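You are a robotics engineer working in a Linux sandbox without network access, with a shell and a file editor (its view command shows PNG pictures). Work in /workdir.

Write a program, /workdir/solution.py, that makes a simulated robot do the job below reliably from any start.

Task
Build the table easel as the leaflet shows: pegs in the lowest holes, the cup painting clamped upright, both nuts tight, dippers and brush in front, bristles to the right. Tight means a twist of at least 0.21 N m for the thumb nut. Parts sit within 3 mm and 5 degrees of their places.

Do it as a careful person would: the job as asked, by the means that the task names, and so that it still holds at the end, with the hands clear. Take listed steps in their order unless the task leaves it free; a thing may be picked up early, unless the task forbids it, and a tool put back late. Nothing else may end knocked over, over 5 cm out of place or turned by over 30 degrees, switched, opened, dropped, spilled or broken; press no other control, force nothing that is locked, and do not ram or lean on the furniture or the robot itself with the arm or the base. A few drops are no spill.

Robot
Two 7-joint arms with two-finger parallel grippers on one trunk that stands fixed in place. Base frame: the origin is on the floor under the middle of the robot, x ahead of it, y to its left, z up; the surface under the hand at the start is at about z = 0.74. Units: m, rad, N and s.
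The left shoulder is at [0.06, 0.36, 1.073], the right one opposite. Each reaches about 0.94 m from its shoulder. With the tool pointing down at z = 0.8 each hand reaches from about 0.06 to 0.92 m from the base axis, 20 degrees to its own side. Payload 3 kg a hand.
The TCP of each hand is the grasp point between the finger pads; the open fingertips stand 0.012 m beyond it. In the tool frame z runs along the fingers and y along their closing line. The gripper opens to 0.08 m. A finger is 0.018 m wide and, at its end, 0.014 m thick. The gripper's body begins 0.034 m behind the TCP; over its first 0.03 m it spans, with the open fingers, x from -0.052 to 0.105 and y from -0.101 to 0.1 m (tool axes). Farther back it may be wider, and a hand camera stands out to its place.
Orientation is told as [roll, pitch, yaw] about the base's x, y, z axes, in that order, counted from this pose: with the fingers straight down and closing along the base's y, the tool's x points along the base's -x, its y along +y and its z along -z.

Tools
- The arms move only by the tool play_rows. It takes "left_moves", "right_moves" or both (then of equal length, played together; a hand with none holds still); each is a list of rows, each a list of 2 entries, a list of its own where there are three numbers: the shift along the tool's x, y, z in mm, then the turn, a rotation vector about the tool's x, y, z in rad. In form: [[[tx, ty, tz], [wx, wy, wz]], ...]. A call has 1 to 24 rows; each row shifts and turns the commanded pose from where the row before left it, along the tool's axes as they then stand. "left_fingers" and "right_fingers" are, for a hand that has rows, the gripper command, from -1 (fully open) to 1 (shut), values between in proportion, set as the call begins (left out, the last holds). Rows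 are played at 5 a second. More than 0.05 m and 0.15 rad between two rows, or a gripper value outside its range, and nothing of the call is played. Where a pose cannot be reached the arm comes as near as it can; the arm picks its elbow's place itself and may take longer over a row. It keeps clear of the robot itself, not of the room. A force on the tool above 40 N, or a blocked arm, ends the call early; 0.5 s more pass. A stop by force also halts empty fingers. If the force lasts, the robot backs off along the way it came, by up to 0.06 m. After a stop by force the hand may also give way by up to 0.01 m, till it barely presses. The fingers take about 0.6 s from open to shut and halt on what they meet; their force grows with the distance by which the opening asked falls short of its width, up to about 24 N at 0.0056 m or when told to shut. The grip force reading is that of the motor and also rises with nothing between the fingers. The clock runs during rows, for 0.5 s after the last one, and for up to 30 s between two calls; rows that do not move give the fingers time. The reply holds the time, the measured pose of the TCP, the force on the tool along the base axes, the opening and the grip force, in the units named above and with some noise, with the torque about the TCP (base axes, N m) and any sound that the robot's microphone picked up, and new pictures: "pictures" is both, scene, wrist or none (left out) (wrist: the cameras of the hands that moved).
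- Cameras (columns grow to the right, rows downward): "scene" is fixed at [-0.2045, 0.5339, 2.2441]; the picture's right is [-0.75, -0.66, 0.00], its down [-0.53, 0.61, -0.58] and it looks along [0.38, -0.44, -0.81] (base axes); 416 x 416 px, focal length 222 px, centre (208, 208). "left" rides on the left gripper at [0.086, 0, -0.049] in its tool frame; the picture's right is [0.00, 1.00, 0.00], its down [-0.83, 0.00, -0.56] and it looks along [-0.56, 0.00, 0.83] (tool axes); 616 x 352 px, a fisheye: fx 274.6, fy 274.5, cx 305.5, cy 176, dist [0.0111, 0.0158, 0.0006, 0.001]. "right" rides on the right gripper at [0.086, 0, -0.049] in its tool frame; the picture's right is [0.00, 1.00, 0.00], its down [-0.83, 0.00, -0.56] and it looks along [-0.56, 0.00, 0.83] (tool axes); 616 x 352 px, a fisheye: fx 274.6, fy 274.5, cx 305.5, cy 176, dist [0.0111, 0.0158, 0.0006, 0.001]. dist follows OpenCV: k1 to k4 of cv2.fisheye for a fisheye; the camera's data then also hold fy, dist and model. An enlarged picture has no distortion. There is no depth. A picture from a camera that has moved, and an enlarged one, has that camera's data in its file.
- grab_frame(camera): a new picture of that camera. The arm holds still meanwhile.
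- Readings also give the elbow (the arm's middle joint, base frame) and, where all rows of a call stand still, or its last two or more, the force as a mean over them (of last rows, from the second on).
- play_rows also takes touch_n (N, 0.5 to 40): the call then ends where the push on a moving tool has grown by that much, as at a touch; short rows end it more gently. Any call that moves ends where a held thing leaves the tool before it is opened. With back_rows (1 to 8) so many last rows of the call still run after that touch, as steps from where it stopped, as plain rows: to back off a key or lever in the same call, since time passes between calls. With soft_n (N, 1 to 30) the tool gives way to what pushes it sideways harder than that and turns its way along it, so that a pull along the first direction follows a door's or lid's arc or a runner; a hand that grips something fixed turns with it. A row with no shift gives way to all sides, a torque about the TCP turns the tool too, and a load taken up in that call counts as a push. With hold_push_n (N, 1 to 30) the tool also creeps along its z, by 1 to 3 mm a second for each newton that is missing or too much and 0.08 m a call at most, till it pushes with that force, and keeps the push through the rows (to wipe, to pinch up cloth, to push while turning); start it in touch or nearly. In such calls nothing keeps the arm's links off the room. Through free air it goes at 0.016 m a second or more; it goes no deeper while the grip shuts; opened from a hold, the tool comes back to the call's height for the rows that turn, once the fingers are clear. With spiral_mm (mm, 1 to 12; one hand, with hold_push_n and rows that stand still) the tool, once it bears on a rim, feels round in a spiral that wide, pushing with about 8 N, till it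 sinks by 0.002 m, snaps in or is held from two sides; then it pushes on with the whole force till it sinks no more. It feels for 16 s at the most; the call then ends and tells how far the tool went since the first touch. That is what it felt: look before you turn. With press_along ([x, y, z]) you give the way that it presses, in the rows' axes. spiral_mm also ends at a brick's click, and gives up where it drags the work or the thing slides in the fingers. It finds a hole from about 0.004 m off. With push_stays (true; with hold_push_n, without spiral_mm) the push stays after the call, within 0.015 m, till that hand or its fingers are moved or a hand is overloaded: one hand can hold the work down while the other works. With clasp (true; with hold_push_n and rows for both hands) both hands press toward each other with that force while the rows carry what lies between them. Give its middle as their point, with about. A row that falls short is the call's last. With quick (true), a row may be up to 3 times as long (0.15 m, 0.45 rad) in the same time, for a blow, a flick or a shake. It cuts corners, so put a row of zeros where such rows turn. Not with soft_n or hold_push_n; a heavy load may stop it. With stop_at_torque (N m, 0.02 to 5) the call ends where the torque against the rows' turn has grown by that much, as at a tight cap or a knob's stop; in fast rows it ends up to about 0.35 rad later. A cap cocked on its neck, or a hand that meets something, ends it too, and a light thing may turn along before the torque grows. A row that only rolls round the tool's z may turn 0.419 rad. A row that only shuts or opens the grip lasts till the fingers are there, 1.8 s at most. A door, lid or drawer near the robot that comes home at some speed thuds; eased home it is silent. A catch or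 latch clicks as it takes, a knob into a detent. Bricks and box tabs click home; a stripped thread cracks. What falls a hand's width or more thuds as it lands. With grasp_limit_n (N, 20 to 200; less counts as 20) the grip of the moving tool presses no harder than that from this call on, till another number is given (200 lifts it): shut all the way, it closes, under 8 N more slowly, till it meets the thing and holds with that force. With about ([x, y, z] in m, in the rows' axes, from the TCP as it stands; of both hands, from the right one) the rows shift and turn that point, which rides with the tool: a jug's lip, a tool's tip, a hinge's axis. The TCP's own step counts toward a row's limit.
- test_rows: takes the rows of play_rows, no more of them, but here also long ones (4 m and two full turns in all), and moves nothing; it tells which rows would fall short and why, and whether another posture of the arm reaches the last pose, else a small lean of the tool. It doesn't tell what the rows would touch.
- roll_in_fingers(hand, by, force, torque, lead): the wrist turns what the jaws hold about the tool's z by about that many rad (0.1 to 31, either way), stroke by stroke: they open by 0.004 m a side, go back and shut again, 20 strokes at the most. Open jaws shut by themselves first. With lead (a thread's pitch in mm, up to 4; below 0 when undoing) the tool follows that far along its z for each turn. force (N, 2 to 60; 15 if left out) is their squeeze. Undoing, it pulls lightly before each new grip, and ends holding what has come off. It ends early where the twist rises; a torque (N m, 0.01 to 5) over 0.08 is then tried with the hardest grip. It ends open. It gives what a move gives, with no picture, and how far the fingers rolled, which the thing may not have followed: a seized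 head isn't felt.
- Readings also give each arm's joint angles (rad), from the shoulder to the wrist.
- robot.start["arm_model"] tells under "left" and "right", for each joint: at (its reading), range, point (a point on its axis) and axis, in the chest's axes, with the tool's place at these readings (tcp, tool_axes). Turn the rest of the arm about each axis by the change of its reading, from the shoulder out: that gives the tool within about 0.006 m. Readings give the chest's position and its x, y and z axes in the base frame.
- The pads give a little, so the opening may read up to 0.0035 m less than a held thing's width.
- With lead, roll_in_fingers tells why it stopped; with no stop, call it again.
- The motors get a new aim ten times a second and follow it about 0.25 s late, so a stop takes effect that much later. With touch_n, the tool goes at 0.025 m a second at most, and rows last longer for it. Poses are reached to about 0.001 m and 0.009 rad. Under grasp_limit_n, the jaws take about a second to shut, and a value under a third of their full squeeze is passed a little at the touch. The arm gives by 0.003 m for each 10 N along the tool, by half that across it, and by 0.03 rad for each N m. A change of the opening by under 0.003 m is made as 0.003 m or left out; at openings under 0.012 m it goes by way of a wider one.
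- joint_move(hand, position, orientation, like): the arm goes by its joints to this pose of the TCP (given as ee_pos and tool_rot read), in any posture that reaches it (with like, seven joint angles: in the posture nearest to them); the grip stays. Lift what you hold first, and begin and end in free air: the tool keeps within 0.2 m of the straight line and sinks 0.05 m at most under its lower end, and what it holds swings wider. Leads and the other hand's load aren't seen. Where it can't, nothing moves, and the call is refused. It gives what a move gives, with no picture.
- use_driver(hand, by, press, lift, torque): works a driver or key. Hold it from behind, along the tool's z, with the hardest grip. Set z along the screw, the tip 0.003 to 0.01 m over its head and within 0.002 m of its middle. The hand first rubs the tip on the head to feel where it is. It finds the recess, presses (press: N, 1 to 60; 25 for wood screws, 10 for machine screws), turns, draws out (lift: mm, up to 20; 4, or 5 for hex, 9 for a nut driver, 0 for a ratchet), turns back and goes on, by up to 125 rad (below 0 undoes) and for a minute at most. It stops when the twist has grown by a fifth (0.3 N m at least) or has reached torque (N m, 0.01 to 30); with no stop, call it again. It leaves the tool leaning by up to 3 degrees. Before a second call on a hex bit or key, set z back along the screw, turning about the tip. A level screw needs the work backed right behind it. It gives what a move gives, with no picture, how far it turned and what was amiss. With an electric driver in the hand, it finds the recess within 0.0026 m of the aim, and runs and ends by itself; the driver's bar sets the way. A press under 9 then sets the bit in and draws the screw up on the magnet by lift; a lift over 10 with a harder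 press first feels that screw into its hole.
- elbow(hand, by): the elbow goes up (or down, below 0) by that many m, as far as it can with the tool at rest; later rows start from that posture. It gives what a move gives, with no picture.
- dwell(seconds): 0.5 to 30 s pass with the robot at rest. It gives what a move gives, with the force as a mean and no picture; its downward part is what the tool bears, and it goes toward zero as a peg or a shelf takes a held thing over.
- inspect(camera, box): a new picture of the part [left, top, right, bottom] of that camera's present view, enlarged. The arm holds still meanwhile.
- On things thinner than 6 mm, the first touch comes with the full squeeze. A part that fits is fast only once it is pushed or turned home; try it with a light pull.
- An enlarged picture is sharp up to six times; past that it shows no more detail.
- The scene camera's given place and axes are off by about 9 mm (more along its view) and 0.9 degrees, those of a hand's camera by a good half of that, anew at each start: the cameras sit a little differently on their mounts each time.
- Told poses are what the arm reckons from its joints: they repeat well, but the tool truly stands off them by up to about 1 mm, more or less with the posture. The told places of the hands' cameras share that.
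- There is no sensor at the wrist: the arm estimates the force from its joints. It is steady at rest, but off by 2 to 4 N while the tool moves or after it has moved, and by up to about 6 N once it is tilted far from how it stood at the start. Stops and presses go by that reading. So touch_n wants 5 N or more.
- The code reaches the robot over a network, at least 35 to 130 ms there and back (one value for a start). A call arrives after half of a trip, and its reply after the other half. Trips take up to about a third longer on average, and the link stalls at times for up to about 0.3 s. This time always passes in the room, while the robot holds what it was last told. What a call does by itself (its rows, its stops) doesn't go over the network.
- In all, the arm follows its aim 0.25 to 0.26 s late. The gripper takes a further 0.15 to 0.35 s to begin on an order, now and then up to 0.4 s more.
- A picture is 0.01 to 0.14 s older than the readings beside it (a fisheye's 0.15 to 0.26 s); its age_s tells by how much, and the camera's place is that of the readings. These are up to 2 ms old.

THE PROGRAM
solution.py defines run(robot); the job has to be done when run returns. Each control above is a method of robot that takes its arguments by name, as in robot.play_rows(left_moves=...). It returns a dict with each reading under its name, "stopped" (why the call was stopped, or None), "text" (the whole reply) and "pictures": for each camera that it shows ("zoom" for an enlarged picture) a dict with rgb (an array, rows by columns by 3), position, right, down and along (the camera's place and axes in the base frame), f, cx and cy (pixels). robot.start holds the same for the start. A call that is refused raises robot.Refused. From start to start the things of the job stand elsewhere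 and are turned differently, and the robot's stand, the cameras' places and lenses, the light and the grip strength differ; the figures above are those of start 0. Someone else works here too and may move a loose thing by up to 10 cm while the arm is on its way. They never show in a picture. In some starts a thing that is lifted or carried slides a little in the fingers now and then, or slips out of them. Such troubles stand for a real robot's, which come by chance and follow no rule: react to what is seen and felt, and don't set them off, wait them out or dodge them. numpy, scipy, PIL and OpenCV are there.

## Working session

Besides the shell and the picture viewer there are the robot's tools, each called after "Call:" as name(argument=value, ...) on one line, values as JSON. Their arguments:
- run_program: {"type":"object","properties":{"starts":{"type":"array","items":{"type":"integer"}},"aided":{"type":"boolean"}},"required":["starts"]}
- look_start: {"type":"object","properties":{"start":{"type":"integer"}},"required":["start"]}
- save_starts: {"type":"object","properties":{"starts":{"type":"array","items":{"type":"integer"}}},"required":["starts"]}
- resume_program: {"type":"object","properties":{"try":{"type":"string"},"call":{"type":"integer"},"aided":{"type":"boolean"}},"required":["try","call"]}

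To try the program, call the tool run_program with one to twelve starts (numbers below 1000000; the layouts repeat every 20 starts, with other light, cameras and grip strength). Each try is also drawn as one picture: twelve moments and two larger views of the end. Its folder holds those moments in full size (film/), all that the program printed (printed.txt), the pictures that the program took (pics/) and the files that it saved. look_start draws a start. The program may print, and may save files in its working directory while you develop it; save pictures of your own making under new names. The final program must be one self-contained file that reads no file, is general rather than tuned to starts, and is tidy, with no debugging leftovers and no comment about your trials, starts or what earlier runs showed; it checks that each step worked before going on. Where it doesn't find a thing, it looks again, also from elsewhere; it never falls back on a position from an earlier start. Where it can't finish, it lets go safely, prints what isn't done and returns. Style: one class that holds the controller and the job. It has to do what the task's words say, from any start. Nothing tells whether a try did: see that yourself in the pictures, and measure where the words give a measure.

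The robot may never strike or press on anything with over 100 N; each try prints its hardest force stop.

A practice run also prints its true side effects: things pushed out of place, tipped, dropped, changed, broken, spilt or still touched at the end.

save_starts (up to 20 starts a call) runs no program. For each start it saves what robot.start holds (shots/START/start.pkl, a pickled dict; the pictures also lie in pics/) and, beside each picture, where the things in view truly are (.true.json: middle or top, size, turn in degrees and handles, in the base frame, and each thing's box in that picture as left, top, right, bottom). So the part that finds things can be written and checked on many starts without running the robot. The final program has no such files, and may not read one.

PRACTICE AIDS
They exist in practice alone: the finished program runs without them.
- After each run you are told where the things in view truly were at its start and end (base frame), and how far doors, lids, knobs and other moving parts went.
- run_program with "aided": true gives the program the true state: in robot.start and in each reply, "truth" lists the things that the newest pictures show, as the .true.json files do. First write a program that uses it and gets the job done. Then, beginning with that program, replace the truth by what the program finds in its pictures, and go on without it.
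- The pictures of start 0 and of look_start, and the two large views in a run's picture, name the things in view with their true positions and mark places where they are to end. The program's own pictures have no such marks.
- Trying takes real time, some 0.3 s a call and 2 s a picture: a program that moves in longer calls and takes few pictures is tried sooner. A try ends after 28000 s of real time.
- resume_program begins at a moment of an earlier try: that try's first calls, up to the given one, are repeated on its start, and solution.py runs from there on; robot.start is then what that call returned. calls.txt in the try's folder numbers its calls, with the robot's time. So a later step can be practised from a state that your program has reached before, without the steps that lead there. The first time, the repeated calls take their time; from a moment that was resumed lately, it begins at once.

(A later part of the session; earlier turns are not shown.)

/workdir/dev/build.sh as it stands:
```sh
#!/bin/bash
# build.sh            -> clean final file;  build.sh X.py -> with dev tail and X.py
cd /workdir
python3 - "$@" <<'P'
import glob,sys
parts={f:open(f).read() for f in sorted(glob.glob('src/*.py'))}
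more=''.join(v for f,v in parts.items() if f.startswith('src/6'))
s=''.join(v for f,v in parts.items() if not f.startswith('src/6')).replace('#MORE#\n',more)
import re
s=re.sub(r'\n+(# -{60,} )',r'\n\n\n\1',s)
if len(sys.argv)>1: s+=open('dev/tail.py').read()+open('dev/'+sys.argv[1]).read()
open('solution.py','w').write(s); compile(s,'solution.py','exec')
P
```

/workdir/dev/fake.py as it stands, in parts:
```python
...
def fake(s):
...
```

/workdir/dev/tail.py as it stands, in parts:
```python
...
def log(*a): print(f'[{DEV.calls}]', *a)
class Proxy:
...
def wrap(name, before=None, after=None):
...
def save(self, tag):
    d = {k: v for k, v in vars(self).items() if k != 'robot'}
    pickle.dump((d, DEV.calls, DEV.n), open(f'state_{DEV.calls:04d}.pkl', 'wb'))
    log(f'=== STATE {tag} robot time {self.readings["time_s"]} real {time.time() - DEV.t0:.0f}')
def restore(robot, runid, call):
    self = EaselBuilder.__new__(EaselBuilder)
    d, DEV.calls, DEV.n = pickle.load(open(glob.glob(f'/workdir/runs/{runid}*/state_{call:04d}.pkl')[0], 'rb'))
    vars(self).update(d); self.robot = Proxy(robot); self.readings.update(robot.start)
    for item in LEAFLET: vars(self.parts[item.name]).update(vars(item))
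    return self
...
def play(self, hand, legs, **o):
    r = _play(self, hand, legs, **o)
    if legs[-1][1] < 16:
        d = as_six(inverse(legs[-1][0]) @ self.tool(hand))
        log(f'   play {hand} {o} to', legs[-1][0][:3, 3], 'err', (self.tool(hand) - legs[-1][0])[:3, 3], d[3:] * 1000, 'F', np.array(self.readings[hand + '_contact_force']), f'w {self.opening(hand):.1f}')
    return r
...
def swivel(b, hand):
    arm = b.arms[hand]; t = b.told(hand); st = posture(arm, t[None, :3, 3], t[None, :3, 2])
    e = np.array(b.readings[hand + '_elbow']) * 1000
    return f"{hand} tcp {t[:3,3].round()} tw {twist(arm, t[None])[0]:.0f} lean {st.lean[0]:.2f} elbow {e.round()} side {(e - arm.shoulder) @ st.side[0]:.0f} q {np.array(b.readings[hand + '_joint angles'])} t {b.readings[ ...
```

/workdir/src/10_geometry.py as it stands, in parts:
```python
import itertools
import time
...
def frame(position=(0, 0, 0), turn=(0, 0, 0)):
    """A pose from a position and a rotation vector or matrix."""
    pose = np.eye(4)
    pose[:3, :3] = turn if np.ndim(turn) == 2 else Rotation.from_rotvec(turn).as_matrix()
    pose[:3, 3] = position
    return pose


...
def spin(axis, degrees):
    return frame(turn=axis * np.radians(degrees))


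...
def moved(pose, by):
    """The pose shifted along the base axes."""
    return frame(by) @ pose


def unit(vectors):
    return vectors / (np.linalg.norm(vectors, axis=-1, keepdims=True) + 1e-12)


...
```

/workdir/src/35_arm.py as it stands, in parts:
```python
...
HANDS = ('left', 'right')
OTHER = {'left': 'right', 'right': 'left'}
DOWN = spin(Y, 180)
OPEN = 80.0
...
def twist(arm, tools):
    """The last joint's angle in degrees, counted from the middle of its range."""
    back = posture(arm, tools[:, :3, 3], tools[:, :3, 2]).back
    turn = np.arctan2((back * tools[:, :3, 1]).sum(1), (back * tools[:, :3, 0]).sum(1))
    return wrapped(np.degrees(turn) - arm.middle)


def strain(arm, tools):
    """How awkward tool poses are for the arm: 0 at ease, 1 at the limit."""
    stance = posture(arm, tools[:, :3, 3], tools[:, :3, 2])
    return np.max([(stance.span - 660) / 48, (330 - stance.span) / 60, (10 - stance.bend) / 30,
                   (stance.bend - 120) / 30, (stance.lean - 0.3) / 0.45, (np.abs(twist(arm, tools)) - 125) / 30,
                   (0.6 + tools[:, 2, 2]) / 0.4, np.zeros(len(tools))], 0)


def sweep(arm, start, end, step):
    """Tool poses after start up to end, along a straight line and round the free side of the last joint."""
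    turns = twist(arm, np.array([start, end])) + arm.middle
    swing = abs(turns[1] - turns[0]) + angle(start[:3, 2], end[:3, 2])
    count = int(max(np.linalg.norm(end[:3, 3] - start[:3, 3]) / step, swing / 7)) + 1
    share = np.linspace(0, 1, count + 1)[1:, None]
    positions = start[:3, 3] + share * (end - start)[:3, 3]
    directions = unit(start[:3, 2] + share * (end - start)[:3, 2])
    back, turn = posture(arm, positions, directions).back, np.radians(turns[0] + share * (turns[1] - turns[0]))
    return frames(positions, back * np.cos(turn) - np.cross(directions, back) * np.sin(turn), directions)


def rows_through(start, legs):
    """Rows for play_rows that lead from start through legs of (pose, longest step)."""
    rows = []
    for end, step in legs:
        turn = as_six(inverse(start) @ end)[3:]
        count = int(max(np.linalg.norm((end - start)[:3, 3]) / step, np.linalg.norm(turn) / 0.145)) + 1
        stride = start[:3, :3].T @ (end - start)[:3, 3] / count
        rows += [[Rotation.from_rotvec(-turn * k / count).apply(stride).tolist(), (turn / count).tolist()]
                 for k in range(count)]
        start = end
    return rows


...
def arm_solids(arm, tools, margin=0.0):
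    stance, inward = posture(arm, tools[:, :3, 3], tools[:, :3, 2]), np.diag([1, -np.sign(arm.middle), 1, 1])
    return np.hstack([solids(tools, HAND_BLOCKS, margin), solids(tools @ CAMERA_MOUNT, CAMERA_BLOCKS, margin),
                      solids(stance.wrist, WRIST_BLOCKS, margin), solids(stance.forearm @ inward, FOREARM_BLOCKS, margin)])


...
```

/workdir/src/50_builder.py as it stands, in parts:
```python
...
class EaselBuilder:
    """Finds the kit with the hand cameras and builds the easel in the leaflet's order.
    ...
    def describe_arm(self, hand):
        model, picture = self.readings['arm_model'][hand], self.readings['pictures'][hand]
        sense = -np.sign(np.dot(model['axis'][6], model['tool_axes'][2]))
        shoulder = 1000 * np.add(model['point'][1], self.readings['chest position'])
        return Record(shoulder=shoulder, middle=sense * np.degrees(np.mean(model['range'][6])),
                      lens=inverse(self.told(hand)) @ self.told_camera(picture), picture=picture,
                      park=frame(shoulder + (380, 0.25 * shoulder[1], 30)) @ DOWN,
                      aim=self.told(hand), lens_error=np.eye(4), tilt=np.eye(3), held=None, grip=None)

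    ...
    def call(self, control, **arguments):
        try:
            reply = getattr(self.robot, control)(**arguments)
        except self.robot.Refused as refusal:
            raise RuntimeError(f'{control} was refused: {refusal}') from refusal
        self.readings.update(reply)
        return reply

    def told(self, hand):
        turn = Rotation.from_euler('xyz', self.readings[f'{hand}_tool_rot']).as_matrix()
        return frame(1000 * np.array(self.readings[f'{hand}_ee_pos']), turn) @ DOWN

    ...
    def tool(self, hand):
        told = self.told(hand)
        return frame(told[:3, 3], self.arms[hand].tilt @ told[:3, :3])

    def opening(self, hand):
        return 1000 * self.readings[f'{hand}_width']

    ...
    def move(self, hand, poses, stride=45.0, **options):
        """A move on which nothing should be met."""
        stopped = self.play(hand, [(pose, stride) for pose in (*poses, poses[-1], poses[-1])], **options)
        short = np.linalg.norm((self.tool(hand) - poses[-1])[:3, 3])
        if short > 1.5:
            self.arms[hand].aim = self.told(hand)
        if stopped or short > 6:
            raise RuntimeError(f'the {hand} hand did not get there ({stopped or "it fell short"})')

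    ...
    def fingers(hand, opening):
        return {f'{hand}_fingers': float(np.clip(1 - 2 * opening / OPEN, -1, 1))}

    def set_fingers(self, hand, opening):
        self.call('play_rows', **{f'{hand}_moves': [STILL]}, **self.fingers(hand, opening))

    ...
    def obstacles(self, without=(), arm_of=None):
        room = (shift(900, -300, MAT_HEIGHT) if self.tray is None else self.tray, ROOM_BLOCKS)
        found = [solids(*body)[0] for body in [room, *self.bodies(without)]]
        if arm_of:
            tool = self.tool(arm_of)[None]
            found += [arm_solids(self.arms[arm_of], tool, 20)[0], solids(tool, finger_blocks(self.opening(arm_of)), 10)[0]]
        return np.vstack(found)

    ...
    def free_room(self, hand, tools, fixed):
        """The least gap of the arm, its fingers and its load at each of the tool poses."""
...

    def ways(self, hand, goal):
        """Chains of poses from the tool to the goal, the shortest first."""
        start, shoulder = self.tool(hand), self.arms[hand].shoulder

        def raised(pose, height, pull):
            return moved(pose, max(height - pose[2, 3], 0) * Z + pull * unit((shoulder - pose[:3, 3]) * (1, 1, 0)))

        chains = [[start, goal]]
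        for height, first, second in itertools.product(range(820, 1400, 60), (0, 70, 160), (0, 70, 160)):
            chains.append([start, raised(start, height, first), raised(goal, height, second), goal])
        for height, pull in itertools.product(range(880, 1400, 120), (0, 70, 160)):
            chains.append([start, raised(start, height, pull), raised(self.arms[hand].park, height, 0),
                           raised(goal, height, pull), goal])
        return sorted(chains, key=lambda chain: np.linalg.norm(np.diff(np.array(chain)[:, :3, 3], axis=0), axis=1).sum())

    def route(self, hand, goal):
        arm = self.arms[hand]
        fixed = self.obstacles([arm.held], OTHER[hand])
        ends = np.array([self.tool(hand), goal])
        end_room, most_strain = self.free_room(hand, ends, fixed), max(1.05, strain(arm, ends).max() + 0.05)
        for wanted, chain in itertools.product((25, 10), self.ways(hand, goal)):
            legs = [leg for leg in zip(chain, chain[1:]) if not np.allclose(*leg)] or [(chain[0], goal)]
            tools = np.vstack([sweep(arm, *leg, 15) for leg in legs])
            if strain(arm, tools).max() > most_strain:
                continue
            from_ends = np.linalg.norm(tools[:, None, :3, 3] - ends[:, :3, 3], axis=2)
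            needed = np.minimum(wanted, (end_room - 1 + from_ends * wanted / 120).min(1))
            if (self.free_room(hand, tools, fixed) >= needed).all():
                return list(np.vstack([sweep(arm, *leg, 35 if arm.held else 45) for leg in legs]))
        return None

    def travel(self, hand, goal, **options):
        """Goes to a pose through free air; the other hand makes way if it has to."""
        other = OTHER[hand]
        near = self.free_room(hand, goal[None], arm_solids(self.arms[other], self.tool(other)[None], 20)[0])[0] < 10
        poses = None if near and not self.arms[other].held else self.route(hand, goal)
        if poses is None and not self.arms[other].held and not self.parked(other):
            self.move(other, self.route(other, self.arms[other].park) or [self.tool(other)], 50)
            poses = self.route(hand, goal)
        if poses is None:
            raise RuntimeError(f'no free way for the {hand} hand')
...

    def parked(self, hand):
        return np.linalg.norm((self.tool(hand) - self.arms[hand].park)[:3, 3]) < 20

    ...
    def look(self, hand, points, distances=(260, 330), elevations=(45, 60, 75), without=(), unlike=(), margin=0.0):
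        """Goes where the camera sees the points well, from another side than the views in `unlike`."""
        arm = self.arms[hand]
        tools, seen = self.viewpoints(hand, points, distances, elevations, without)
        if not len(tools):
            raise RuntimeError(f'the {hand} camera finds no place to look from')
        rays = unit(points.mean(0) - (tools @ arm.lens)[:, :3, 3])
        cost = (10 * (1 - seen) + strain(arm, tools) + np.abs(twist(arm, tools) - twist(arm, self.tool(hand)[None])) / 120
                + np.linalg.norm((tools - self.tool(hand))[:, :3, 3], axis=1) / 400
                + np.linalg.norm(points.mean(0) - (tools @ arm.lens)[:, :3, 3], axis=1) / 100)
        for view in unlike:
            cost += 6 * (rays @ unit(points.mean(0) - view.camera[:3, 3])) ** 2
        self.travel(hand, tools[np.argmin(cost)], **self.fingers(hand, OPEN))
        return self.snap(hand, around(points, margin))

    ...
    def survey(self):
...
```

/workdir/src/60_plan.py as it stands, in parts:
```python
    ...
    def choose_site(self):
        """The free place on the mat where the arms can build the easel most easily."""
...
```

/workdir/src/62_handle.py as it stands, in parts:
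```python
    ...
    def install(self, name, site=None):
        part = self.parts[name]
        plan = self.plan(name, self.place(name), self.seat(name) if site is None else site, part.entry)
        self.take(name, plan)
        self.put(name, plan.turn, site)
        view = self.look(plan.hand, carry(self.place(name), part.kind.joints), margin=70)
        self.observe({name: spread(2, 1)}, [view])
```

```bash
cd /workdir; cat runs/013_start3/printed.txt | cut -c1-220
```

```text
[0] right tcp [ 619. -264. 1041.] tw -54 lean 0.00 elbow [ 169. -344. 1380.] side -3 q [ 0.08  0.09  0.09  2.04 -0.01  1.02  0.17] t 0.0
[1] right tcp [ 550. -360. 1050.] tw -45 lean 0.00 elbow [  96. -360. 1398.] side -0 q [-0.01 -0.14  0.01  2.29  0.    0.99 -0.01] t 1.6
[1] turn +
[2] right tcp [ 550. -360. 1050.] tw -17 lean 0.00 elbow [  96. -361. 1398.] side -1 q [ 0.02 -0.15 -0.02  2.29 -0.    0.99 -0.48] t 3.4
[3] right tcp [ 550. -360. 1050.] tw 10 lean 0.00 elbow [  96. -363. 1398.] side -3 q [ 0.06 -0.14 -0.06  2.29 -0.01  1.   -0.96] t 5.2
[4] right tcp [ 550. -360. 1050.] tw 38 lean 0.00 elbow [  96. -364. 1398.] side -4 q [ 0.09 -0.14 -0.09  2.29 -0.01  1.   -1.45] t 7.0
[5] right tcp [ 550. -360. 1050.] tw 45 lean 0.00 elbow [  96. -364. 1398.] side -4 q [ 0.1  -0.14 -0.09  2.29 -0.01  1.   -1.56] t 8.1
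[5] still
[6] right tcp [ 550. -360. 1050.] tw 45 lean 0.00 elbow [  96. -364. 1398.] side -4 q [ 0.1  -0.14 -0.09  2.29 -0.01  1.   -1.56] t 11.7
[6] turn -
[7] right tcp [ 550. -360. 1050.] tw 86 lean 0.00 elbow [  96. -366. 1398.] side -6 q [ 0.14 -0.15 -0.14  2.29 -0.02  1.   -2.27] t 13.9
[8] right tcp [ 550. -360. 1050.] tw 127 lean 0.00 elbow [  96. -369. 1398.] side -9 q [ 0.19 -0.15 -0.18  2.29 -0.03  0.99 -2.98] t 16.1
[9] right tcp [ 550. -360. 1050.] tw 155 lean 0.00 elbow [  96. -370. 1397.] side -10 q [ 0.23 -0.15 -0.22  2.29 -0.04  0.99 -3.46] t 17.9
[9] small moves
[10] right tcp [ 570. -360. 1050.] tw 155 lean 0.00 elbow [ 115. -366. 1395.] side -6 q [ 0.23 -0.09 -0.22  2.23 -0.02  1.   -3.47] t 19.1
[11] right tcp [ 550. -360. 1050.] tw 155 lean 0.00 elbow [  96. -370. 1397.] side -10 q [ 0.23 -0.15 -0.22  2.29 -0.04  0.99 -3.46] t 20.3
[12] right tcp [ 570. -360. 1049.] tw 155 lean 0.00 elbow [ 115. -366. 1395.] side -6 q [ 0.23 -0.09 -0.22  2.23 -0.02  1.   -3.47] t 21.5
[13] right tcp [ 550. -360. 1050.] tw 155 lean 0.00 elbow [  95. -370. 1398.] side -10 q [ 0.23 -0.15 -0.22  2.3  -0.04  0.99 -3.46] t 22.6
[13] fast back
[15] right tcp [ 550. -359. 1050.] tw -11 lean 0.00 elbow [  96. -361. 1398.] side -1 q [ 0.03 -0.15 -0.03  2.29 -0.    0.99 -0.6 ] t 29.0
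[16] right tcp [ 550. -359. 1050.] tw -45 lean 0.00 elbow [  95. -359. 1398.] side 1 q [-0.01 -0.15  0.01  2.3   0.    0.99  0.  ] t 31.0
[16] elbow
[17]    >> elbow right hand out of reach, approached as far as the arm can: row 1
[17] right tcp [ 550. -359. 1050.] tw -45 lean 0.00 elbow [  95. -359. 1398.] side 1 q [-0.01 -0.15  0.01  2.3   0.    0.99 -0.  ] t 31.9
[18] right tcp [650.   1. 950.] tw -76 lean 0.00 elbow [ 280. -266. 1295.] side -34 q [ 0.3   0.58  0.29  1.59 -0.19  1.    0.66] t 35.1
[20] right tcp [651.   2. 950.] tw 91 lean 0.00 elbow [ 316. -318. 1272.] side -97 q [-0.06  0.72  0.78  1.56 -0.55  1.09 -2.06] t 41.5
[21] right tcp [650.  -0. 950.] tw 154 lean 0.00 elbow [ 329. -341. 1257.] side -124 q [-0.18  0.81  0.96  1.56 -0.71  1.15 -3.08] t 44.3
[23] right tcp [ 463. -400. 1082.] tw -11 lean 0.00 elbow [  29. -205. 1359.] side 151 q [-0.99 -0.65  0.79  2.48  0.49  1.2  -1.  ] t 53.1
[24] right tcp [ 439. -450. 1099.] tw -31 lean 0.01 elbow [  40. -187. 1349.] side 163 q [-1.12 -0.73  0.76  2.48  0.5   1.27 -0.67] t 55.3
[24] elbow
[25]    >> elbow right hand out of reach, approached as far as the arm can: row 1
[25] right tcp [ 439. -450. 1099.] tw -31 lean 0.01 elbow [  -3. -279. 1383.] side 64 q [-0.63 -0.55  0.35  2.5   0.2   1.16 -0.41] t 56.8
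[25] lean
[26] right tcp [ 550. -300. 1000.] tw -41 lean 0.42 elbow [ 126. -352. 1393.] side 12 q [-0.45 -0.06  0.44  2.35  0.58  0.94 -0.38] t 58.8
[27] right tcp [ 549. -300.  999.] tw -64 lean 0.40 elbow [ 137. -338. 1390.] side -1 q [-0.4  -0.01  0.65  2.28 -0.48  1.04  0.54] t 62.0
[28] right tcp [ 551. -300. 1000.] tw -52 lean 0.00 elbow [ 120. -340. 1394.] side 12 q [-0.41 -0.08  0.53  2.34  0.05  0.87  0.08] t 64.2
[28] joint_move
[29] right tcp [650.   0. 950.] tw 158 lean 0.00 elbow [ 323. -330. 1265.] side -112 q [-0.13  0.76  0.88  1.56 -0.63  1.12 -3.19] t 69.4
[30] right tcp [ 550. -360. 1050.] tw -45 lean 0.00 elbow [  95. -359. 1398.] side 1 q [-0.03 -0.15  0.03  2.29  0.01  0.99 -0.01] t 74.6
[30] {'at': [0.07837, 0.09006, 0.09355, 2.03662, -0.00524, 1.01753, 0.17052], 'range': [[-2.86234, 2.86234], [-1.72788, 1.72788], [-2.86234, 2.86234], [0.10472, 3.03687], [-2.86234, 2.86234], [-0.57596, 3.12414], [-3.647
```

```bash
cd /workdir; python3 - <<'E'
s=open('src/35_arm.py').read()
a=s.index('def sweep');b=s.index('def rows_through')
s=s[:a]+'''def forward(arm, joints):
    """For rows of joint angles: the tool poses, and how each joint moves them (by 300 mm and rad)."""
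    poses, lines = np.tile(np.eye(4), (len(joints), 1, 1)), []
    for point, axis, change in zip(arm.points, arm.axes, (joints - arm.joints).T):
        lines.append((poses[:, :3, :3] @ point + poses[:, :3, 3], poses[:, :3, :3] @ axis))
        turn = np.tile(np.eye(4), (len(joints), 1, 1))
        turn[:, :3, :3] = Rotation.from_rotvec(np.outer(change, axis)).as_matrix()
        poses = poses @ frame(point) @ turn @ frame(-point)
    poses = poses @ arm.first
    return poses, np.stack([np.hstack([np.cross(axis, poses[:, :3, 3] - point) / 300, axis]) for point, axis in lines], 2)


def joints_for(arm, tools):
    """The joint angles, elbow up, that put the tool at each of the poses."""
    out = tools[:, :3, 3] - 207 * tools[:, :3, 2] - arm.shoulder
    joints = np.tile([0, 0.3, 0, 1.9, 0, 1.0, 0], (len(tools), 1))
    joints[:, 0] = np.arctan2(out[:, 1], out[:, 0]) * np.sign(arm.axes[0, 2])
    joints[:, 6] = np.radians(twist(arm, tools) + arm.middle) * arm.sense
    for _ in range(25):
        poses, gains = forward(arm, joints)
        turn = Rotation.from_matrix(tools[:, :3, :3] @ poses[:, :3, :3].swapaxes(1, 2)).as_rotvec()
        upright = -joints * (0, 0, 0.5, 0, 0.15, 0, 0)
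        error = np.hstack([(tools - poses)[:, :3, 3] / 300, turn]) - (gains @ upright[..., None])[..., 0]
        change = upright + (np.linalg.pinv(gains) @ error[..., None])[..., 0]
        joints += change / np.maximum(1, np.abs(change).max(1, keepdims=True) / 0.3)
    return joints


def glide(start, end, step):
    """Poses from start to end, which differ in position only."""
    return np.linspace(start, end, int(np.linalg.norm(end - start) / step) + 2)


'''+s[b:]
open('src/35_arm.py','w').write(s)

s=open('src/50_builder.py').read()
a=s.index("        shoulder = 1000 * np.add");b=s.index("                      lens=inverse")
s=s[:a]+'''        points = 1000 * np.add(model['point'], self.readings['chest position'])
        shoulder = points[1]
        return Record(points=points, axes=unit(np.array(model['axis'])), joints=np.array(model['at']), sense=sense,
                      first=self.told(hand), shoulder=shoulder, middle=sense * np.degrees(np.mean(model['range'][6])),
'''+s[b:]
s=s.replace("park=frame(shoulder + (380, 0.25 * shoulder[1], 30)) @ DOWN","park=frame(shoulder + (400, 0, 30)) @ DOWN")
a=s.index("    def ways(");b=s.index("    def parked")
s=s[:a]+'''    def ways(self, hand, goal):
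        """Poses to pass, and chains of their numbers from the tool (0) to the goal (1), the shortest first.
        A chain's first and last legs are straight, the others go by the joints."""
        arm, poses, chains = self.arms[hand], [self.tool(hand), goal], [(0, 0, 1, 1)]
        for height in range(820, 1400, 50):
            first = len(poses)
            poses += [moved(pose, max(height - pose[2, 3], 0) * Z + pull * unit((arm.shoulder - pose[:3, 3]) * (1, 1, 0)))
                      for pose in (poses[0], goal) for pull in (0, 70, 160)]
            poses.append(moved(arm.park, (height - arm.park[2, 3]) * Z))
            for up, down in itertools.product((0, first, first + 1, first + 2), (1, first + 3, first + 4, first + 5)):
                chains += [(0, up, down, 1), (0, up, first + 6, down, 1)]
        poses = np.array(poses)
        return poses, sorted(set(chains), key=lambda chain: 25 * len(set(chain)) + np.linalg.norm(
            np.diff(poses[list(chain), :3, 3], axis=0), axis=1).sum())

    def route(self, hand, goal):
        """The poses and joint angles of the shortest free chain to the goal, or None."""
        arm, fixed = self.arms[hand], self.obstacles([self.arms[hand].held], OTHER[hand])
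        poses, chains = self.ways(hand, goal)
        joints, room = joints_for(arm, poses), self.free_room(hand, poses, fixed)
        most_strain = max(1.05, strain(arm, poses[:2]).max() + 0.05)
        usable = (strain(arm, poses) < most_strain) & ((room > 10) | (np.arange(len(poses)) < 2))

        @functools.cache
        def spare(start, end, straight):
            """The least room on a leg; near the ends of the way it need be no more than there."""
            if straight:
                tools = glide(poses[start], poses[end], 12)
            else:
                tools = forward(arm, glide(joints[start], joints[end], 0.03))[0]
                if tools[:, 2, 3].min() < min(poses[[start, end], 2, 3]) - 30:
                    return 0.0
            if strain(arm, tools).max() > most_strain:
                return 0.0
            from_ends = np.linalg.norm(tools[:, None, :3, 3] - poses[:2, :3, 3], axis=2)
            gaps = self.free_room(hand, tools, fixed)
            return np.where(gaps < (room[:2] - 1 + from_ends / 8).min(1), gaps, np.maximum(gaps, 25)).min()

        for wanted, chain in itertools.product((25, 10), chains):
            if usable[list(chain)].all() and all(spare(*leg, k in (0, len(chain) - 2)) >= wanted
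                                                 for k, leg in enumerate(zip(chain, chain[1:])) if leg[0] != leg[1]):
                return poses[list(chain)], joints[list(chain)]
        return None

    def follow(self, hand, poses, joints):
        arm = self.arms[hand]
        if not np.allclose(poses[0], poses[1]):
            self.move(hand, [poses[1]], 30)
        for pose, angles in zip(poses[2:-1], joints[2:-1]):
            arm.aim = frame(pose[:3, 3], arm.tilt.T @ pose[:3, :3])
            stopped = self.call('joint_move', hand=hand, position=list(pose[:3, 3] / 1000), like=list(angles),
                                orientation=list(Rotation.from_matrix((arm.aim @ DOWN)[:3, :3]).as_euler('xyz')))['stopped']
            self.arrive(hand, pose, stopped)
        if not np.allclose(poses[-2], poses[-1]):
            self.move(hand, [poses[-1]], 30)

    def travel(self, hand, goal):
        """Goes to a pose through free air; the other hand makes way if it has to."""
        other = OTHER[hand]
        near = self.free_room(hand, goal[None], arm_solids(self.arms[other], self.tool(other)[None], 20)[0])[0] < 10
        way = None if near and not self.arms[other].held else self.route(hand, goal)
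        if way is None and not self.arms[other].held and not self.parked(other):
            aside = self.route(other, self.arms[other].park)
            if aside:
                self.follow(other, *aside)
            way = self.route(hand, goal)
        if way is None:
            raise RuntimeError(f'no free way for the {hand} hand')
        self.follow(hand, *way)
        if not self.arms[hand].held and self.opening(hand) < OPEN - 4:
            self.set_fingers(hand, OPEN)

'''+s[b:]
s=s.replace('''        stopped = self.play(hand, [(pose, stride) for pose in (*poses, poses[-1], poses[-1])], **options)
        short = np.linalg.norm((self.tool(hand) - poses[-1])[:3, 3])
        if short > 1.5:''','''        self.arrive(hand, poses[-1], self.play(hand, [(pose, stride) for pose in (*poses, poses[-1])], **options))

    def arrive(self, hand, goal, stopped):
        short = np.linalg.norm((self.tool(hand) - goal)[:3, 3])
        if stopped or short > 1.5:''')
s=s.replace(", **self.fingers(hand, OPEN))",")")
open('src/50_builder.py','w').write(s)
s=open('src/62_handle.py').read()
s=s.replace(", **self.fingers(hand, OPEN))",")")
open('src/62_handle.py','w').write(s)
s=open('src/10_geometry.py').read()
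s=s.replace("import itertools","import functools\nimport itertools")
open('src/10_geometry.py','w').write(s)
E
cat >> dev/tail.py <<'E'
wrap('follow', None, lambda s, r, h, p, j: log('   went', [tuple(x) for x in p[1:-1, :3, 3].round().astype(int).tolist()], swivel(s, h), 'dq', np.abs(np.array(s.readings[h + '_joint angles']) - j[-1]).max().round(2)))
E
cat > /tmp/t.py <<'E'
exec(open('/workdir/dev/fake.py').read())
import time
b=fake(3)
def ori(p,yaw=0,pitch=0,roll=0): return frame(p)@spin(Z,yaw)@spin(X,roll)@spin(Y,-pitch)@DOWN
for h in HANDS:
    arm=b.arms[h];T=np.array([b.tool(h),ori((650,0,950),-120),ori((600,0,850),0,30,20),ori((800,-100,850),0,45,0),ori((550,100,850),90,0,25),ori((550,100,950),120,0,0)])
    t=time.time();q=joints_for(arm,T);print(time.time()-t,q,np.abs(forward(arm,q)[0]-T).max((1,2)),strain(arm,T),sep='\n')
    t=time.time();r=b.route(h,ori((700,0,850),60));print(time.time()-t,r[0][:,:3,3])
E
python3 /tmp/t.py
cat > dev/x.py <<'E'
def run(robot):
    b = EaselBuilder(Proxy(robot))
    b.survey(); b.site=b.choose_site(); save(b, 'survey')
    b.install('foot', b.site)
    b.install('right upright')
    b.install('left upright')
E
dev/build.sh x.py
```

```text
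0.012926340103149414
[[ 0.4   0.02 -0.    2.21 -0.    0.9   0.4 ]
 [ 0.55  0.56  0.    1.59  0.    0.99 -1.55]
 [ 0.84  0.58 -0.18  1.92 -0.91  0.63  1.34]
 [ 0.73  1.17 -0.27  1.02 -0.62  0.4   1.21]
 [ 0.41  0.54  0.03  1.86  0.18  1.14  1.9 ]
 [ 0.49  0.18  0.    2.18  0.    0.79 -3.7 ]]
[0. 0. 0. 0. 0. 0.]
[0.   0.   0.58 0.72 1.07 1.4 ]
0.04619717597961426 [[ 548.6  152.9 1007.5]
 [ 548.6  152.9 1007.5]
 [ 700.     0.   850. ]
 [ 700.     0.   850. ]]
0.012783050537109375
[[ 0.17  0.09  0.    2.04  0.    1.02  0.16]
 [ 0.55  0.56 -0.    1.59 -0.    0.99 -3.64]
 [ 0.67  0.57 -0.07  2.2   0.06 -0.24  0.66]
 [ 0.78  0.96 -0.52  1.66 -0.   -0.1   0.62]
 [ 0.64  0.86  0.05  1.32  0.24  1.32 -0.99]
 [ 0.75  0.5   0.    1.69  0.    0.95 -1.34]]
[0. 0. 0. 0. 0. 0.]
[0.   1.29 0.8  0.59 0.   0.  ]
0.044577598571777344 [[ 619.4 -263.8 1040.9]
 [ 619.4 -263.8 1040.9]
 [ 700.     0.   850. ]
 [ 700.     0.   850. ]]
```

Call:
run_program(starts=[3])

```text
start 3: the program crashed; ended at 124 s after 61 calls; force stops 0; side effects: easel mast1 is still touched; picture: runs/014_start3/film.png
truly, at the start (base frame, m): easel foot middle [0.693, -0.003, 0.771], turned 88.0 degrees; easel upright middle [0.889, 0.367, 0.877], turned -91.0 degrees; ledge peg middle [0.808, -0.192, 0.768], turned -91.0 degrees; thick washer middle [0.806, -0.322, 0.763], turned -91.0 degrees; small steel dipper middle [0.721, -0.321, 0.767], turned -91.0 degrees; easel upright middle [0.887, 0.267, 0.877], turned -91.0 degrees; ledge peg middle [0.807, -0.252, 0.768], turned -91.0 degrees; thick washer middle [0.806, -0.382, 0.763], turned -91.0 degrees; small steel dipper middle [0.721, -0.381, 0.767], turned -91.0 degrees; dark easel ledge middle [0.599, 0.353, 0.76],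 turned -87.0 degrees; small cup painting middle [0.891, -0.293, 0.817], turned -91.0 degrees; easel clamp bar middle [0.745, 0.331, 0.761], turned 85.0 degrees; easel head rail middle [0.821, 0.303, 0.758], turned -91.0 degrees; black study brush middle [0.642, -0.28, 0.768], turned -91.0 degrees; thumb nut middle [0.706, -0.18, 0.76], turned 99.0 degrees; thumb nut middle [0.708, -0.258, 0.76], turned -137.0 degrees
truly, at the end (base frame, m): easel foot middle [0.68, -0.002, 0.771], turned -61.0 degrees; easel upright middle [0.889, 0.367, 0.877], turned -91.0 degrees; ledge peg middle [0.808, -0.192, 0.768], turned -91.0 degrees; thick washer middle [0.806, -0.322, 0.763], turned -91.0 degrees; small steel dipper middle [0.721, -0.321, 0.767], turned -91.0 degrees; easel upright middle [0.759, -0.071, 0.914], turned -61.0 degrees; ledge peg middle [0.807, -0.252, 0.768], turned -91.0 degrees; thick washer middle [0.805, -0.382, 0.763], turned -91.0 degrees; small steel dipper middle [0.721, -0.381, 0.767], turned -91.0 degrees; dark easel ledge middle [0.599, 0.353, 0.76], turned -87.0 degrees; small cup painting middle [0.891, -0.293, 0.817], turned -91.0 degrees; easel clamp bar middle [0.745, 0.331, 0.761], turned 85.0 degrees; easel head rail middle [0.821, 0.303, 0.758], turned -91.0 degrees; black study brush middle [0.642, -0.28, 0.768], turned -91.0 degrees; thumb nut middle [0.706, -0.18, 0.76], turned 99.0 degrees; thumb nut middle [0.708, -0.258, 0.76], turned -137.0 degrees
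035), (845, 269, 995)] left tcp [845. 270. 996.] tw 50 lean 0.09 elbow [ 304.  316. 1286.] side -10 q [ 0.23  0.61 -0.15  1.72 -0.2   0.03  0.33] t 105.7 dq 0.03
[52]    fit v17 UPRIGHT score 0.81 n 242 change [ 4.72 -3.23 -0.24 -0.13  0.35 -0.25]
[52]    obs right upright [887.31 266.62 756.06] [-0.05  0.62 -0.1 ]
[53]    play left {'left_fingers': 0.0} to [868.5  266.86 977.49] err [-0.9   0.24  0.11] [ 0.83 -0.74  3.21] F [ 0.6 -1.2  1.1] w 40.0
[54]    play left {'touch_n': 7} to [889.48 266.8  956.04] err [-0.18 -0.    0.86] [-0.57 -0.74  1.78] F [ 0.6 -1.1  1.2] w 40.0
[55]    fingers left 0 24.0 22.7 F [ 0.6 -1.1  1.1]
[56]    play left {} to [889.87 266.83 992.04] err [-0.67 -0.33 -0.04] [-0.57 -0.74  1.78] F [ 0.1  0.3 -0.9] w 24.0
[56] PUT right upright
[57]    went [(632, -28, 935), (460, -360, 1103)] right tcp [ 460. -361. 1103.] tw -45 lean 0.01 elbow [ -11. -361. 1392.] side -1 q [ 0.01 -0.48 -0.01  2.47  0.01  1.16  0.  ] t 116.7 dq 0.01
[60]    went [(890, 266, 1020), (700, -34, 1020)] left tcp [ 759.  -70. 1008.] tw 108 lean 0.67 elbow [ 279.  169. 1221.] side 1 q [ 0.76  0.85 -0.13  1.11 -0.76  1.    1.55] t 122.1 dq 0.04
[61]    play left {} to [759.46 -70.55 993.39] err [-0.26  0.05  0.01] [-1.27  2.12  0.55] F [ 0.1 -0.6  0. ] w 24.0
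Traceback (most recent call last):
  File "solution.py", line 1245, in run
    b.install('right upright')
    ~~~~~~~~~^^^^^^^^^^^^^^^^^
  File "solution.py", line 1202, in g
    r = f(self, *a, **k)
  File "solution.py", line 1155, in install
    self.put(name, plan.turn, site)
    ~~~~~~~~^^^^^^^^^^^^^^^^^^^^^^^
  File "solution.py", line 1202, in g
    r = f(self, *a, **k)
  File "solution.py", line 1134, in put
    self.sight(name, hand, carry(self.seat(name) @ frame(part.entry), sort.joints))
    ~~~~~~~~~~^^^^^^^^^^^^^^^^^^^^^^^^^^^^^^^^^^^^^^^^^^^^^^^^^^^^^^^^^^^^^^^^^^^^^
  File "solution.py", line 1113, in sight
    views.append(self.look(OTHER[hand], points, (170, 230), (20, 35, 50), [name, *part.on], views, 45))
                 ~~~~~~~~~^^^^^^^^^^^^^^^^^^^^^^^^^^^^^^^^^^^^^^^^^^^^^^^^^^^^^^^^^^^^^^^^^^^^^^^^^^^^
  File "solution.py", line 879, in look
    raise RuntimeError(f'the {hand} camera finds no place to look from')
RuntimeError: the right camera finds no place to look from
```

```bash
cd /workdir; cat runs/014_start3/printed.txt | cut -c1-250 | grep -v 'FOOT score' | sed -n '5,60p'
```

```text
[1]    went [(549, 153, 1008), (460, 360, 1103)] left tcp [ 460.  360. 1103.] tw 45 lean 0.00 elbow [ -13.  360. 1391.] side -0 q [-0.   -0.48  0.    2.47  0.    1.15 -0.  ] t 4.8 dq 0.0
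[2]    went [(620, -263, 1041), (747, -5, 965)] right tcp [747.  -5. 965.] tw 107 lean 0.07 elbow [ 302. -228. 1249.] side 1 q [ 0.5   0.75 -0.02  1.27 -0.07  0.99 -2.62] t 9.4 dq 0.01
[4]    went [(747, -5, 965), (698, 2, 970)] right tcp [697.   2. 970.] tw 38 lean 0.41 elbow [ 274. -198. 1259.] side 4 q [ 0.67  0.71 -0.09  1.31 -0.39  1.19 -1.33] t 12.2 dq 0.0
[6]    went [(697, 2, 970), (666, -140, 916)] right tcp [ 665. -140.  916.] tw 14 lean 0.31 elbow [ 257. -313. 1330.] side -3 q [ 0.18  0.41  0.14  1.99  0.46  0.59 -1.38] t 14.4 dq 0.05
[8]    went [(665, -140, 916), (657, -5, 965)] right tcp [657.  -5. 965.] tw -74 lean 0.08 elbow [ 282. -235. 1277.] side 0 q [0.51 0.64 0.   1.39 0.08 1.25 0.48] t 18.1 dq 0.01
[10]    went [(657, -5, 965), (604, 93, 916)] right tcp [604.  93. 916.] tw -136 lean 0.35 elbow [ 237. -170. 1271.] side 6 q [ 0.85  0.67 -0.1   1.53 -0.36  0.98  1.76] t 20.9 dq 0.02
[12]    went [(604, 93, 916), (705, -13, 970)] right tcp [704. -13. 970.] tw -142 lean 0.41 elbow [ 300. -271. 1276.] side -6 q [0.32 0.64 0.12 1.44 0.41 1.03 1.51] t 23.0 dq 0.03
[13] calib right [1.58 3.73 3.57] [ -1.62 -12.18  10.18] tilt [-6.   -5.58  8.77] foot [692.57  -2.76 752.13] [  0.03   0.   178.47] res [1.19 2.18 2.53 3.26 2.33 2.07]
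[14]    went [(704, -13, 970), (460, -360, 1103)] right tcp [ 459. -361. 1103.] tw -45 lean 0.01 elbow [ -12. -361. 1392.] side -1 q [ 0.   -0.48 -0.01  2.47  0.    1.16  0.01] t 26.2 dq 0.01
[15]    went [(460, 360, 1103), (686, 1, 977)] left tcp [686.   1. 977.] tw -135 lean 0.00 elbow [ 249.  261. 1320.] side 8 q [ 0.46  0.46  0.07  1.83 -0.07  0.43 -3.1 ] t 31.2 dq 0.07
[17]    went [(686, 1, 977), (761, 65, 954)] left tcp [761.  65. 953.] tw -69 lean 0.09 elbow [ 331.  255. 1221.] side 1 q [ 0.37  0.84  0.02  1.09  0.09  1.25 -2.01] t 33.8 dq 0.01
[19]    went [(761, 65, 953), (693, 43, 972)] left tcp [693.  42. 972.] tw -15 lean 0.14 elbow [ 281.  233. 1278.] side -4 q [ 0.54  0.64 -0.05  1.38 -0.12  1.2  -1.02] t 36.2 dq 0.03
[21]    went [(693, 42, 972), (623, 119, 923)] left tcp [623. 119. 922.] tw 6 lean 0.23 elbow [ 222.  301. 1350.] side -4 q [ 0.3   0.3   0.1   2.17  0.47  0.42 -1.06] t 38.5 dq 0.02
[23]    went [(623, 119, 922), (649, 9, 972)] left tcp [648.   9. 972.] tw 60 lean 0.04 elbow [ 274.  234. 1285.] side -2 q [ 0.54  0.61 -0.01  1.41  0.05  1.28  0.25] t 41.4 dq 0.02
[25]    went [(648, 9, 972), (624, -70, 954)] left tcp [625. -70. 954.] tw 129 lean 0.11 elbow [ 251.  202. 1286.] side -2 q [ 0.7   0.61 -0.04  1.51 -0.1   1.02  1.51] t 44.1 dq 0.02
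[26] calib left [ -1.88  -6.15 -10.71] [-5.32  7.34  3.45] tilt [-0.68 -0.29  4.92] foot [692.52  -3.62 751.6 ] [  0.02  -0.   178.39] res [2.   2.2  3.53 2.21 2.02 1.38]
[27]    went [(625, -70, 954), (460, 360, 1103)] left tcp [ 459.  360. 1103.] tw 45 lean 0.00 elbow [ -14.  361. 1391.] side 1 q [ 0.01 -0.48 -0.    2.47 -0.01  1.15  0.  ] t 47.3 dq 0.01
[28]    went [(460, -360, 1103), (630, -277, 1016)] right tcp [ 630. -277. 1015.] tw -54 lean 0.00 elbow [ 184. -345. 1375.] side -3 q [ 0.07  0.14  0.08  2.05 -0.01  0.95  0.16] t 49.3 dq 0.08
[29]    detect [0.66 0.66 0.66 0.38 0.33 0.31]
[29] tray [ 892.88 -290.82  752.  ] [ 0.    0.   -0.12]
[30]    detect [0.87 0.87 0.51 0.47 0.44 0.42]
[30] found right nut [ 704.84 -179.93  754.29] [-0.21  0.48 -0.  ]
[30]    detect [0.87 0.87 0.51 0.47 0.44 0.42]
[30] found left nut [ 707.79 -257.38  754.02] [0.37 0.68 0.  ]
[30]    detect [0.75 0.62 0.35 0.34 0.3  0.26]
[30] found right dipper [ 722.27 -380.65  753.24] [-0.2  -0.24  0.  ]
[30]    detect [0.75 0.62 0.35 0.34 0.3  0.26]
[30] found left dipper [ 723.46 -320.98  751.27] [0.11 0.11 0.  ]
[31]    went [(460, 360, 1103), (611, 325, 1034)] left tcp [ 611.  326. 1035.] tw 48 lean 0.01 elbow [ 184.  354. 1375.] side 1 q [0.03 0.14 0.03 1.96 0.01 1.21 0.06] t 55.6 dq 0.03
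[32]    detect [0.87 0.61 0.56 0.47 0.47 0.43]
[32]    fit v14 LEDGE score 0.49 n 456 change [-0.2  -0.02  0.02  0.13  0.4  -0.01]
[32]    fit v14 LEDGE score 0.52 n 567 change [ 1.36  4.59  1.38  0.37 -4.46  0.03]
[32] found ledge [601.59 351.89 748.22] [ -0.89 -15.15   3.54]
[32]    detect [0.84 0.59 0.55 0.54 0.52 0.39]
[32]    fit v14 CLAMP score 0.75 n 407 change [ 0.07  0.01 -0.1  -0.03 -0.06 -0.01]
[32]    fit v14 CLAMP score 0.59 n 407 change [ -0.     6.73   3.65 -14.77   0.18  -0.02]
[32] found clamp [744.44 330.49 751.23] [  0.11  -0.16 174.83]
[32]    detect [0.95 0.56 0.51 0.51 0.48 0.41]
[32] found rail [821.3  302.68 751.01] [-0.01 -0.45 -0.32]
[32] site [-215.  290.    0.] [ 0.  0. 30.] [678.48  -0.37 752.  ] [ 0.    0.   29.88]
[32] === STATE survey robot time 55.6 real 64
[32] TAKE foot right 1.0 [722.51  -4.46 772.59] [  0.02  -0.   178.39] opening 61
[33]    went [(630, -277, 1015), (723, -4, 828)] right tcp [722.  -4. 828.] tw 105 lean 0.00 elbow [ 330. -220. 1192.] side -4 q [ 0.47  0.94  0.04  1.25 -0.03  0.95 -2.6 ] t 77.4 dq 0.04
[34]    obs foot [691.45  -2.89 752.14] [  0.1    0.08 178.62]
[35]    play right {'right_fingers': -0.5249999999999999} to [721.37  -3.52 803.18] err [-0.17  0.12  0.42] [-0.09  1.34 -3.24] F [ 0.9 -0.3 -0.2] w 61.0
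[36]    play right {'touch_n': 7} to [721.41  -3.58 773.18] err [-0.01  0.28  0.72] [-1.08  1.35 -1.24] F [0.1 1.3 1.6] w 61.0
[37]    fingers right 0 44.2 22.9 F [ 0.7 -0.3  2.6]
[38]    play right {} to [721.38  -3.54 793.18] err [ 0.02 -0.06  0.12] [-0.08  4.36  0.75] F [ 0.   0.2 -5.1] w 44.2
[38] PUT foot
[39]    went [(721, -4, 793), (653, -15, 802)] right tcp [653. -15. 802.] tw -45 lean 0.01 elbow [ 304. -221. 1240.] side -1 q [0.51 0.78 0.02 1.63 0.   0.74 0.01] t 89.1 dq 0.02
[40]    play right {} to [653.05 -15.29 787.42] err [-0.05 -0.21 -0.32] [-1.93  1.8  -4.96] F [ 0.2  1.1 -2.2] w 44.2
[41]    play right {} to [653.05 -15.29 781.42] err [-0.05 -0.21  0.18] [-1.93  1.8  -4.96] F [ 0.6  2.2 -4.7] w 44.2
[42]    play right {'touch_n': 6} to [653.05 -15.29 773.42] err [-0.75  0.09  0.18] [-1.93  1.8  -4.96] F [ 0.4  2.7 -2.2] w 44.2
[43]    >> play_rows stopped in row 6 (right hand): the force on the tool changed by as much as was asked; the commanded pose now lies on the row's line, as far along as the tool got
[43]    STOP stopped in row 6 (right hand): the force on the tool changed by as much as was asked; the commanded pose now lies on the row's line, as far along as the tool got
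[43]    play right {'touch_n': 7.0} to [653.05 -15.29 769.32] err [-0.45  0.59  4.08] [-1.93 -1.19 -5.99] F [-1.1  0.7 -0.4] w 44.2
```

View /workdir/runs/014_start3/film.png

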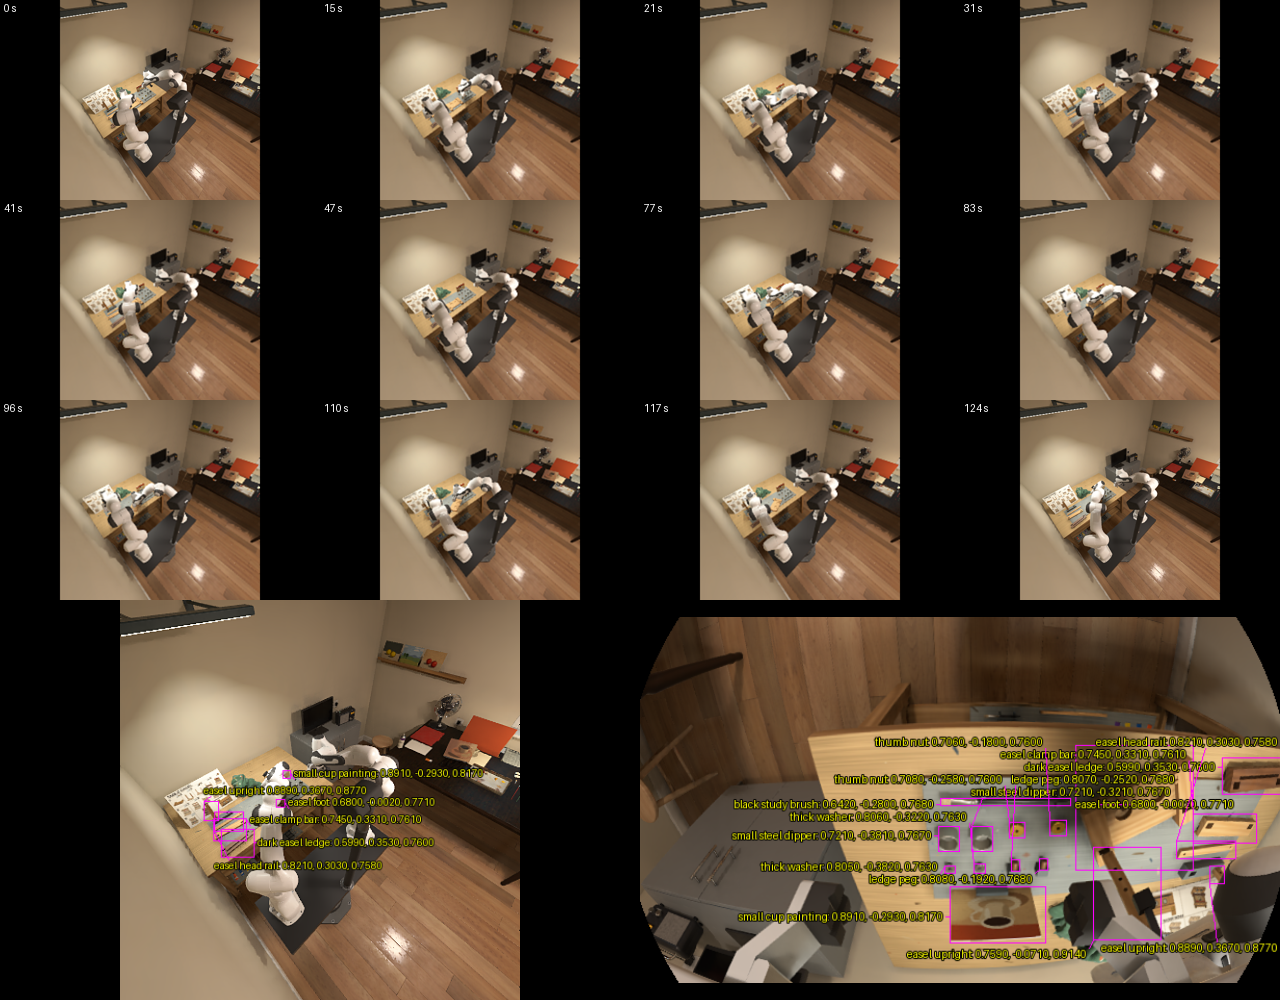

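```bash
cd /workdir; python3 - <<'E'
s=open('src/50_builder.py').read()
s=s.replace("""            arm.aim = frame(pose[:3, 3], arm.tilt.T @ pose[:3, :3])
            stopped = self.call('joint_move', hand=hand, position=list(pose[:3, 3] / 1000), like=list(angles),
                                orientation=list(Rotation.from_matrix((arm.aim @ DOWN)[:3, :3]).as_euler('xyz')))['stopped']
            self.arrive(hand, pose, stopped)""","""            turn = Rotation.from_matrix(arm.tilt.T @ (pose @ DOWN)[:3, :3]).as_euler('xyz')
            reply = self.call('joint_move', hand=hand, position=list(pose[:3, 3] / 1000), orientation=list(turn),
                              like=list(angles))
            arm.aim = self.told(hand)
            self.arrive(hand, pose, reply['stopped'])""")
open('src/50_builder.py','w').write(s)
s=open('src/62_handle.py').read()
s=s.replace("(170, 230), (20, 35, 50)","(170, 240, 320, 400), (15, 30, 45, 60)")
open('src/62_handle.py','w').write(s)
E
cat >> dev/tail.py <<'E'
def steps(robot, runid, call, names):
    if runid: b = restore(robot, runid, call)
    else:
        b = EaselBuilder(Proxy(robot)); b.survey(); b.site = b.choose_site(); save(b, 'survey')
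    try:
        for n in names: b.install(n, b.site if n == 'foot' else None)
    except Exception:
        log(traceback.format_exc()[-900:]); save(b, 'crash')
    return b
E
grep STATE runs/014_start3/printed.txt
cat > dev/x.py <<'E'
def run(robot):
    steps(robot,'014',49,['right upright','left upright'])
E
ls runs/014_start3/state*; dev/build.sh x.py; cat runs/014_start3/printed.txt | cut -c1-250 | tail -42 | head -14
```

```text
[32] === STATE survey robot time 55.6 real 64
[50] === STATE foot robot time 103.1 real 104
runs/014_start3/state_0032.pkl
runs/014_start3/state_0050.pkl
[46]    play right {} to [653.05 -15.29 802.42] err [-0.15 -0.41 -0.02] [-1.96  3.73  2.06] F [-1.1  0.3 -0.8] w 61.2
[48]    went [(653, -16, 820), (631, -28, 935)] right tcp [631. -28. 935.] tw -46 lean 0.01 elbow [ 236. -261. 1330.] side -3 q [ 0.5   0.41  0.02  1.93 -0.01  0.61  0.01] t 101.9 dq 0.02
[49]    fingers right 80.0 80.0 0.0 F [ 0.8  2.2 -0.8]
[50]    fit v16 FOOT score 0.90 n 966 change [ 0.88 -1.31  0.58 -0.29 -0.13 -0.19]
[50]    obs foot [679.71  -1.28 752.58] [-0.13  0.12 29.49]
[50] === STATE foot robot time 103.1 real 104
[50] TAKE right upright left 10.1 [884.04 269.2  956.  ] [  0.   -45.    -0.12] opening 40
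[51]    went [(611, 326, 1035), (845, 269, 995)] left tcp [845. 270. 996.] tw 50 lean 0.09 elbow [ 304.  316. 1286.] side -10 q [ 0.23  0.61 -0.15  1.72 -0.2   0.03  0.33] t 105.7 dq 0.03
[52]    fit v17 UPRIGHT score 0.81 n 242 change [ 4.72 -3.23 -0.24 -0.13  0.35 -0.25]
[52]    obs right upright [887.31 266.62 756.06] [-0.05  0.62 -0.1 ]
[53]    play left {'left_fingers': 0.0} to [868.5  266.86 977.49] err [-0.9   0.24  0.11] [ 0.83 -0.74  3.21] F [ 0.6 -1.2  1.1] w 40.0
[54]    play left {'touch_n': 7} to [889.48 266.8  956.04] err [-0.18 -0.    0.86] [-0.57 -0.74  1.78] F [ 0.6 -1.1  1.2] w 40.0
[55]    fingers left 0 24.0 22.7 F [ 0.6 -1.1  1.1]
[56]    play left {} to [889.87 266.83 992.04] err [-0.67 -0.33 -0.04] [-0.57 -0.74  1.78] F [ 0.1  0.3 -0.9] w 24.0
```

```bash
cd /workdir; cat > dev/x.py <<'E'
def run(robot):
    steps(robot,'014',50,['right upright','left upright'])
E
dev/build.sh x.py; cat > dev/l.sh <<'E'
#!/bin/bash
# last run's log, short
d=$(ls -d /workdir/runs/${1:-*}*/ | tail -1); grep -v -E "${2:-NOTHING}" $d/printed.txt | grep -v '>> play_rows stopped' | sed -E 's/ elbow .* t ([0-9.]+) dq/ t \1 dq/; s/went .* (left|right) tcp/went \1/; s/the force on the tool changed by.*/touch/' | cut -c1-${3:-200}
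E
chmod +x dev/l.sh
```

```text
(no output)
```

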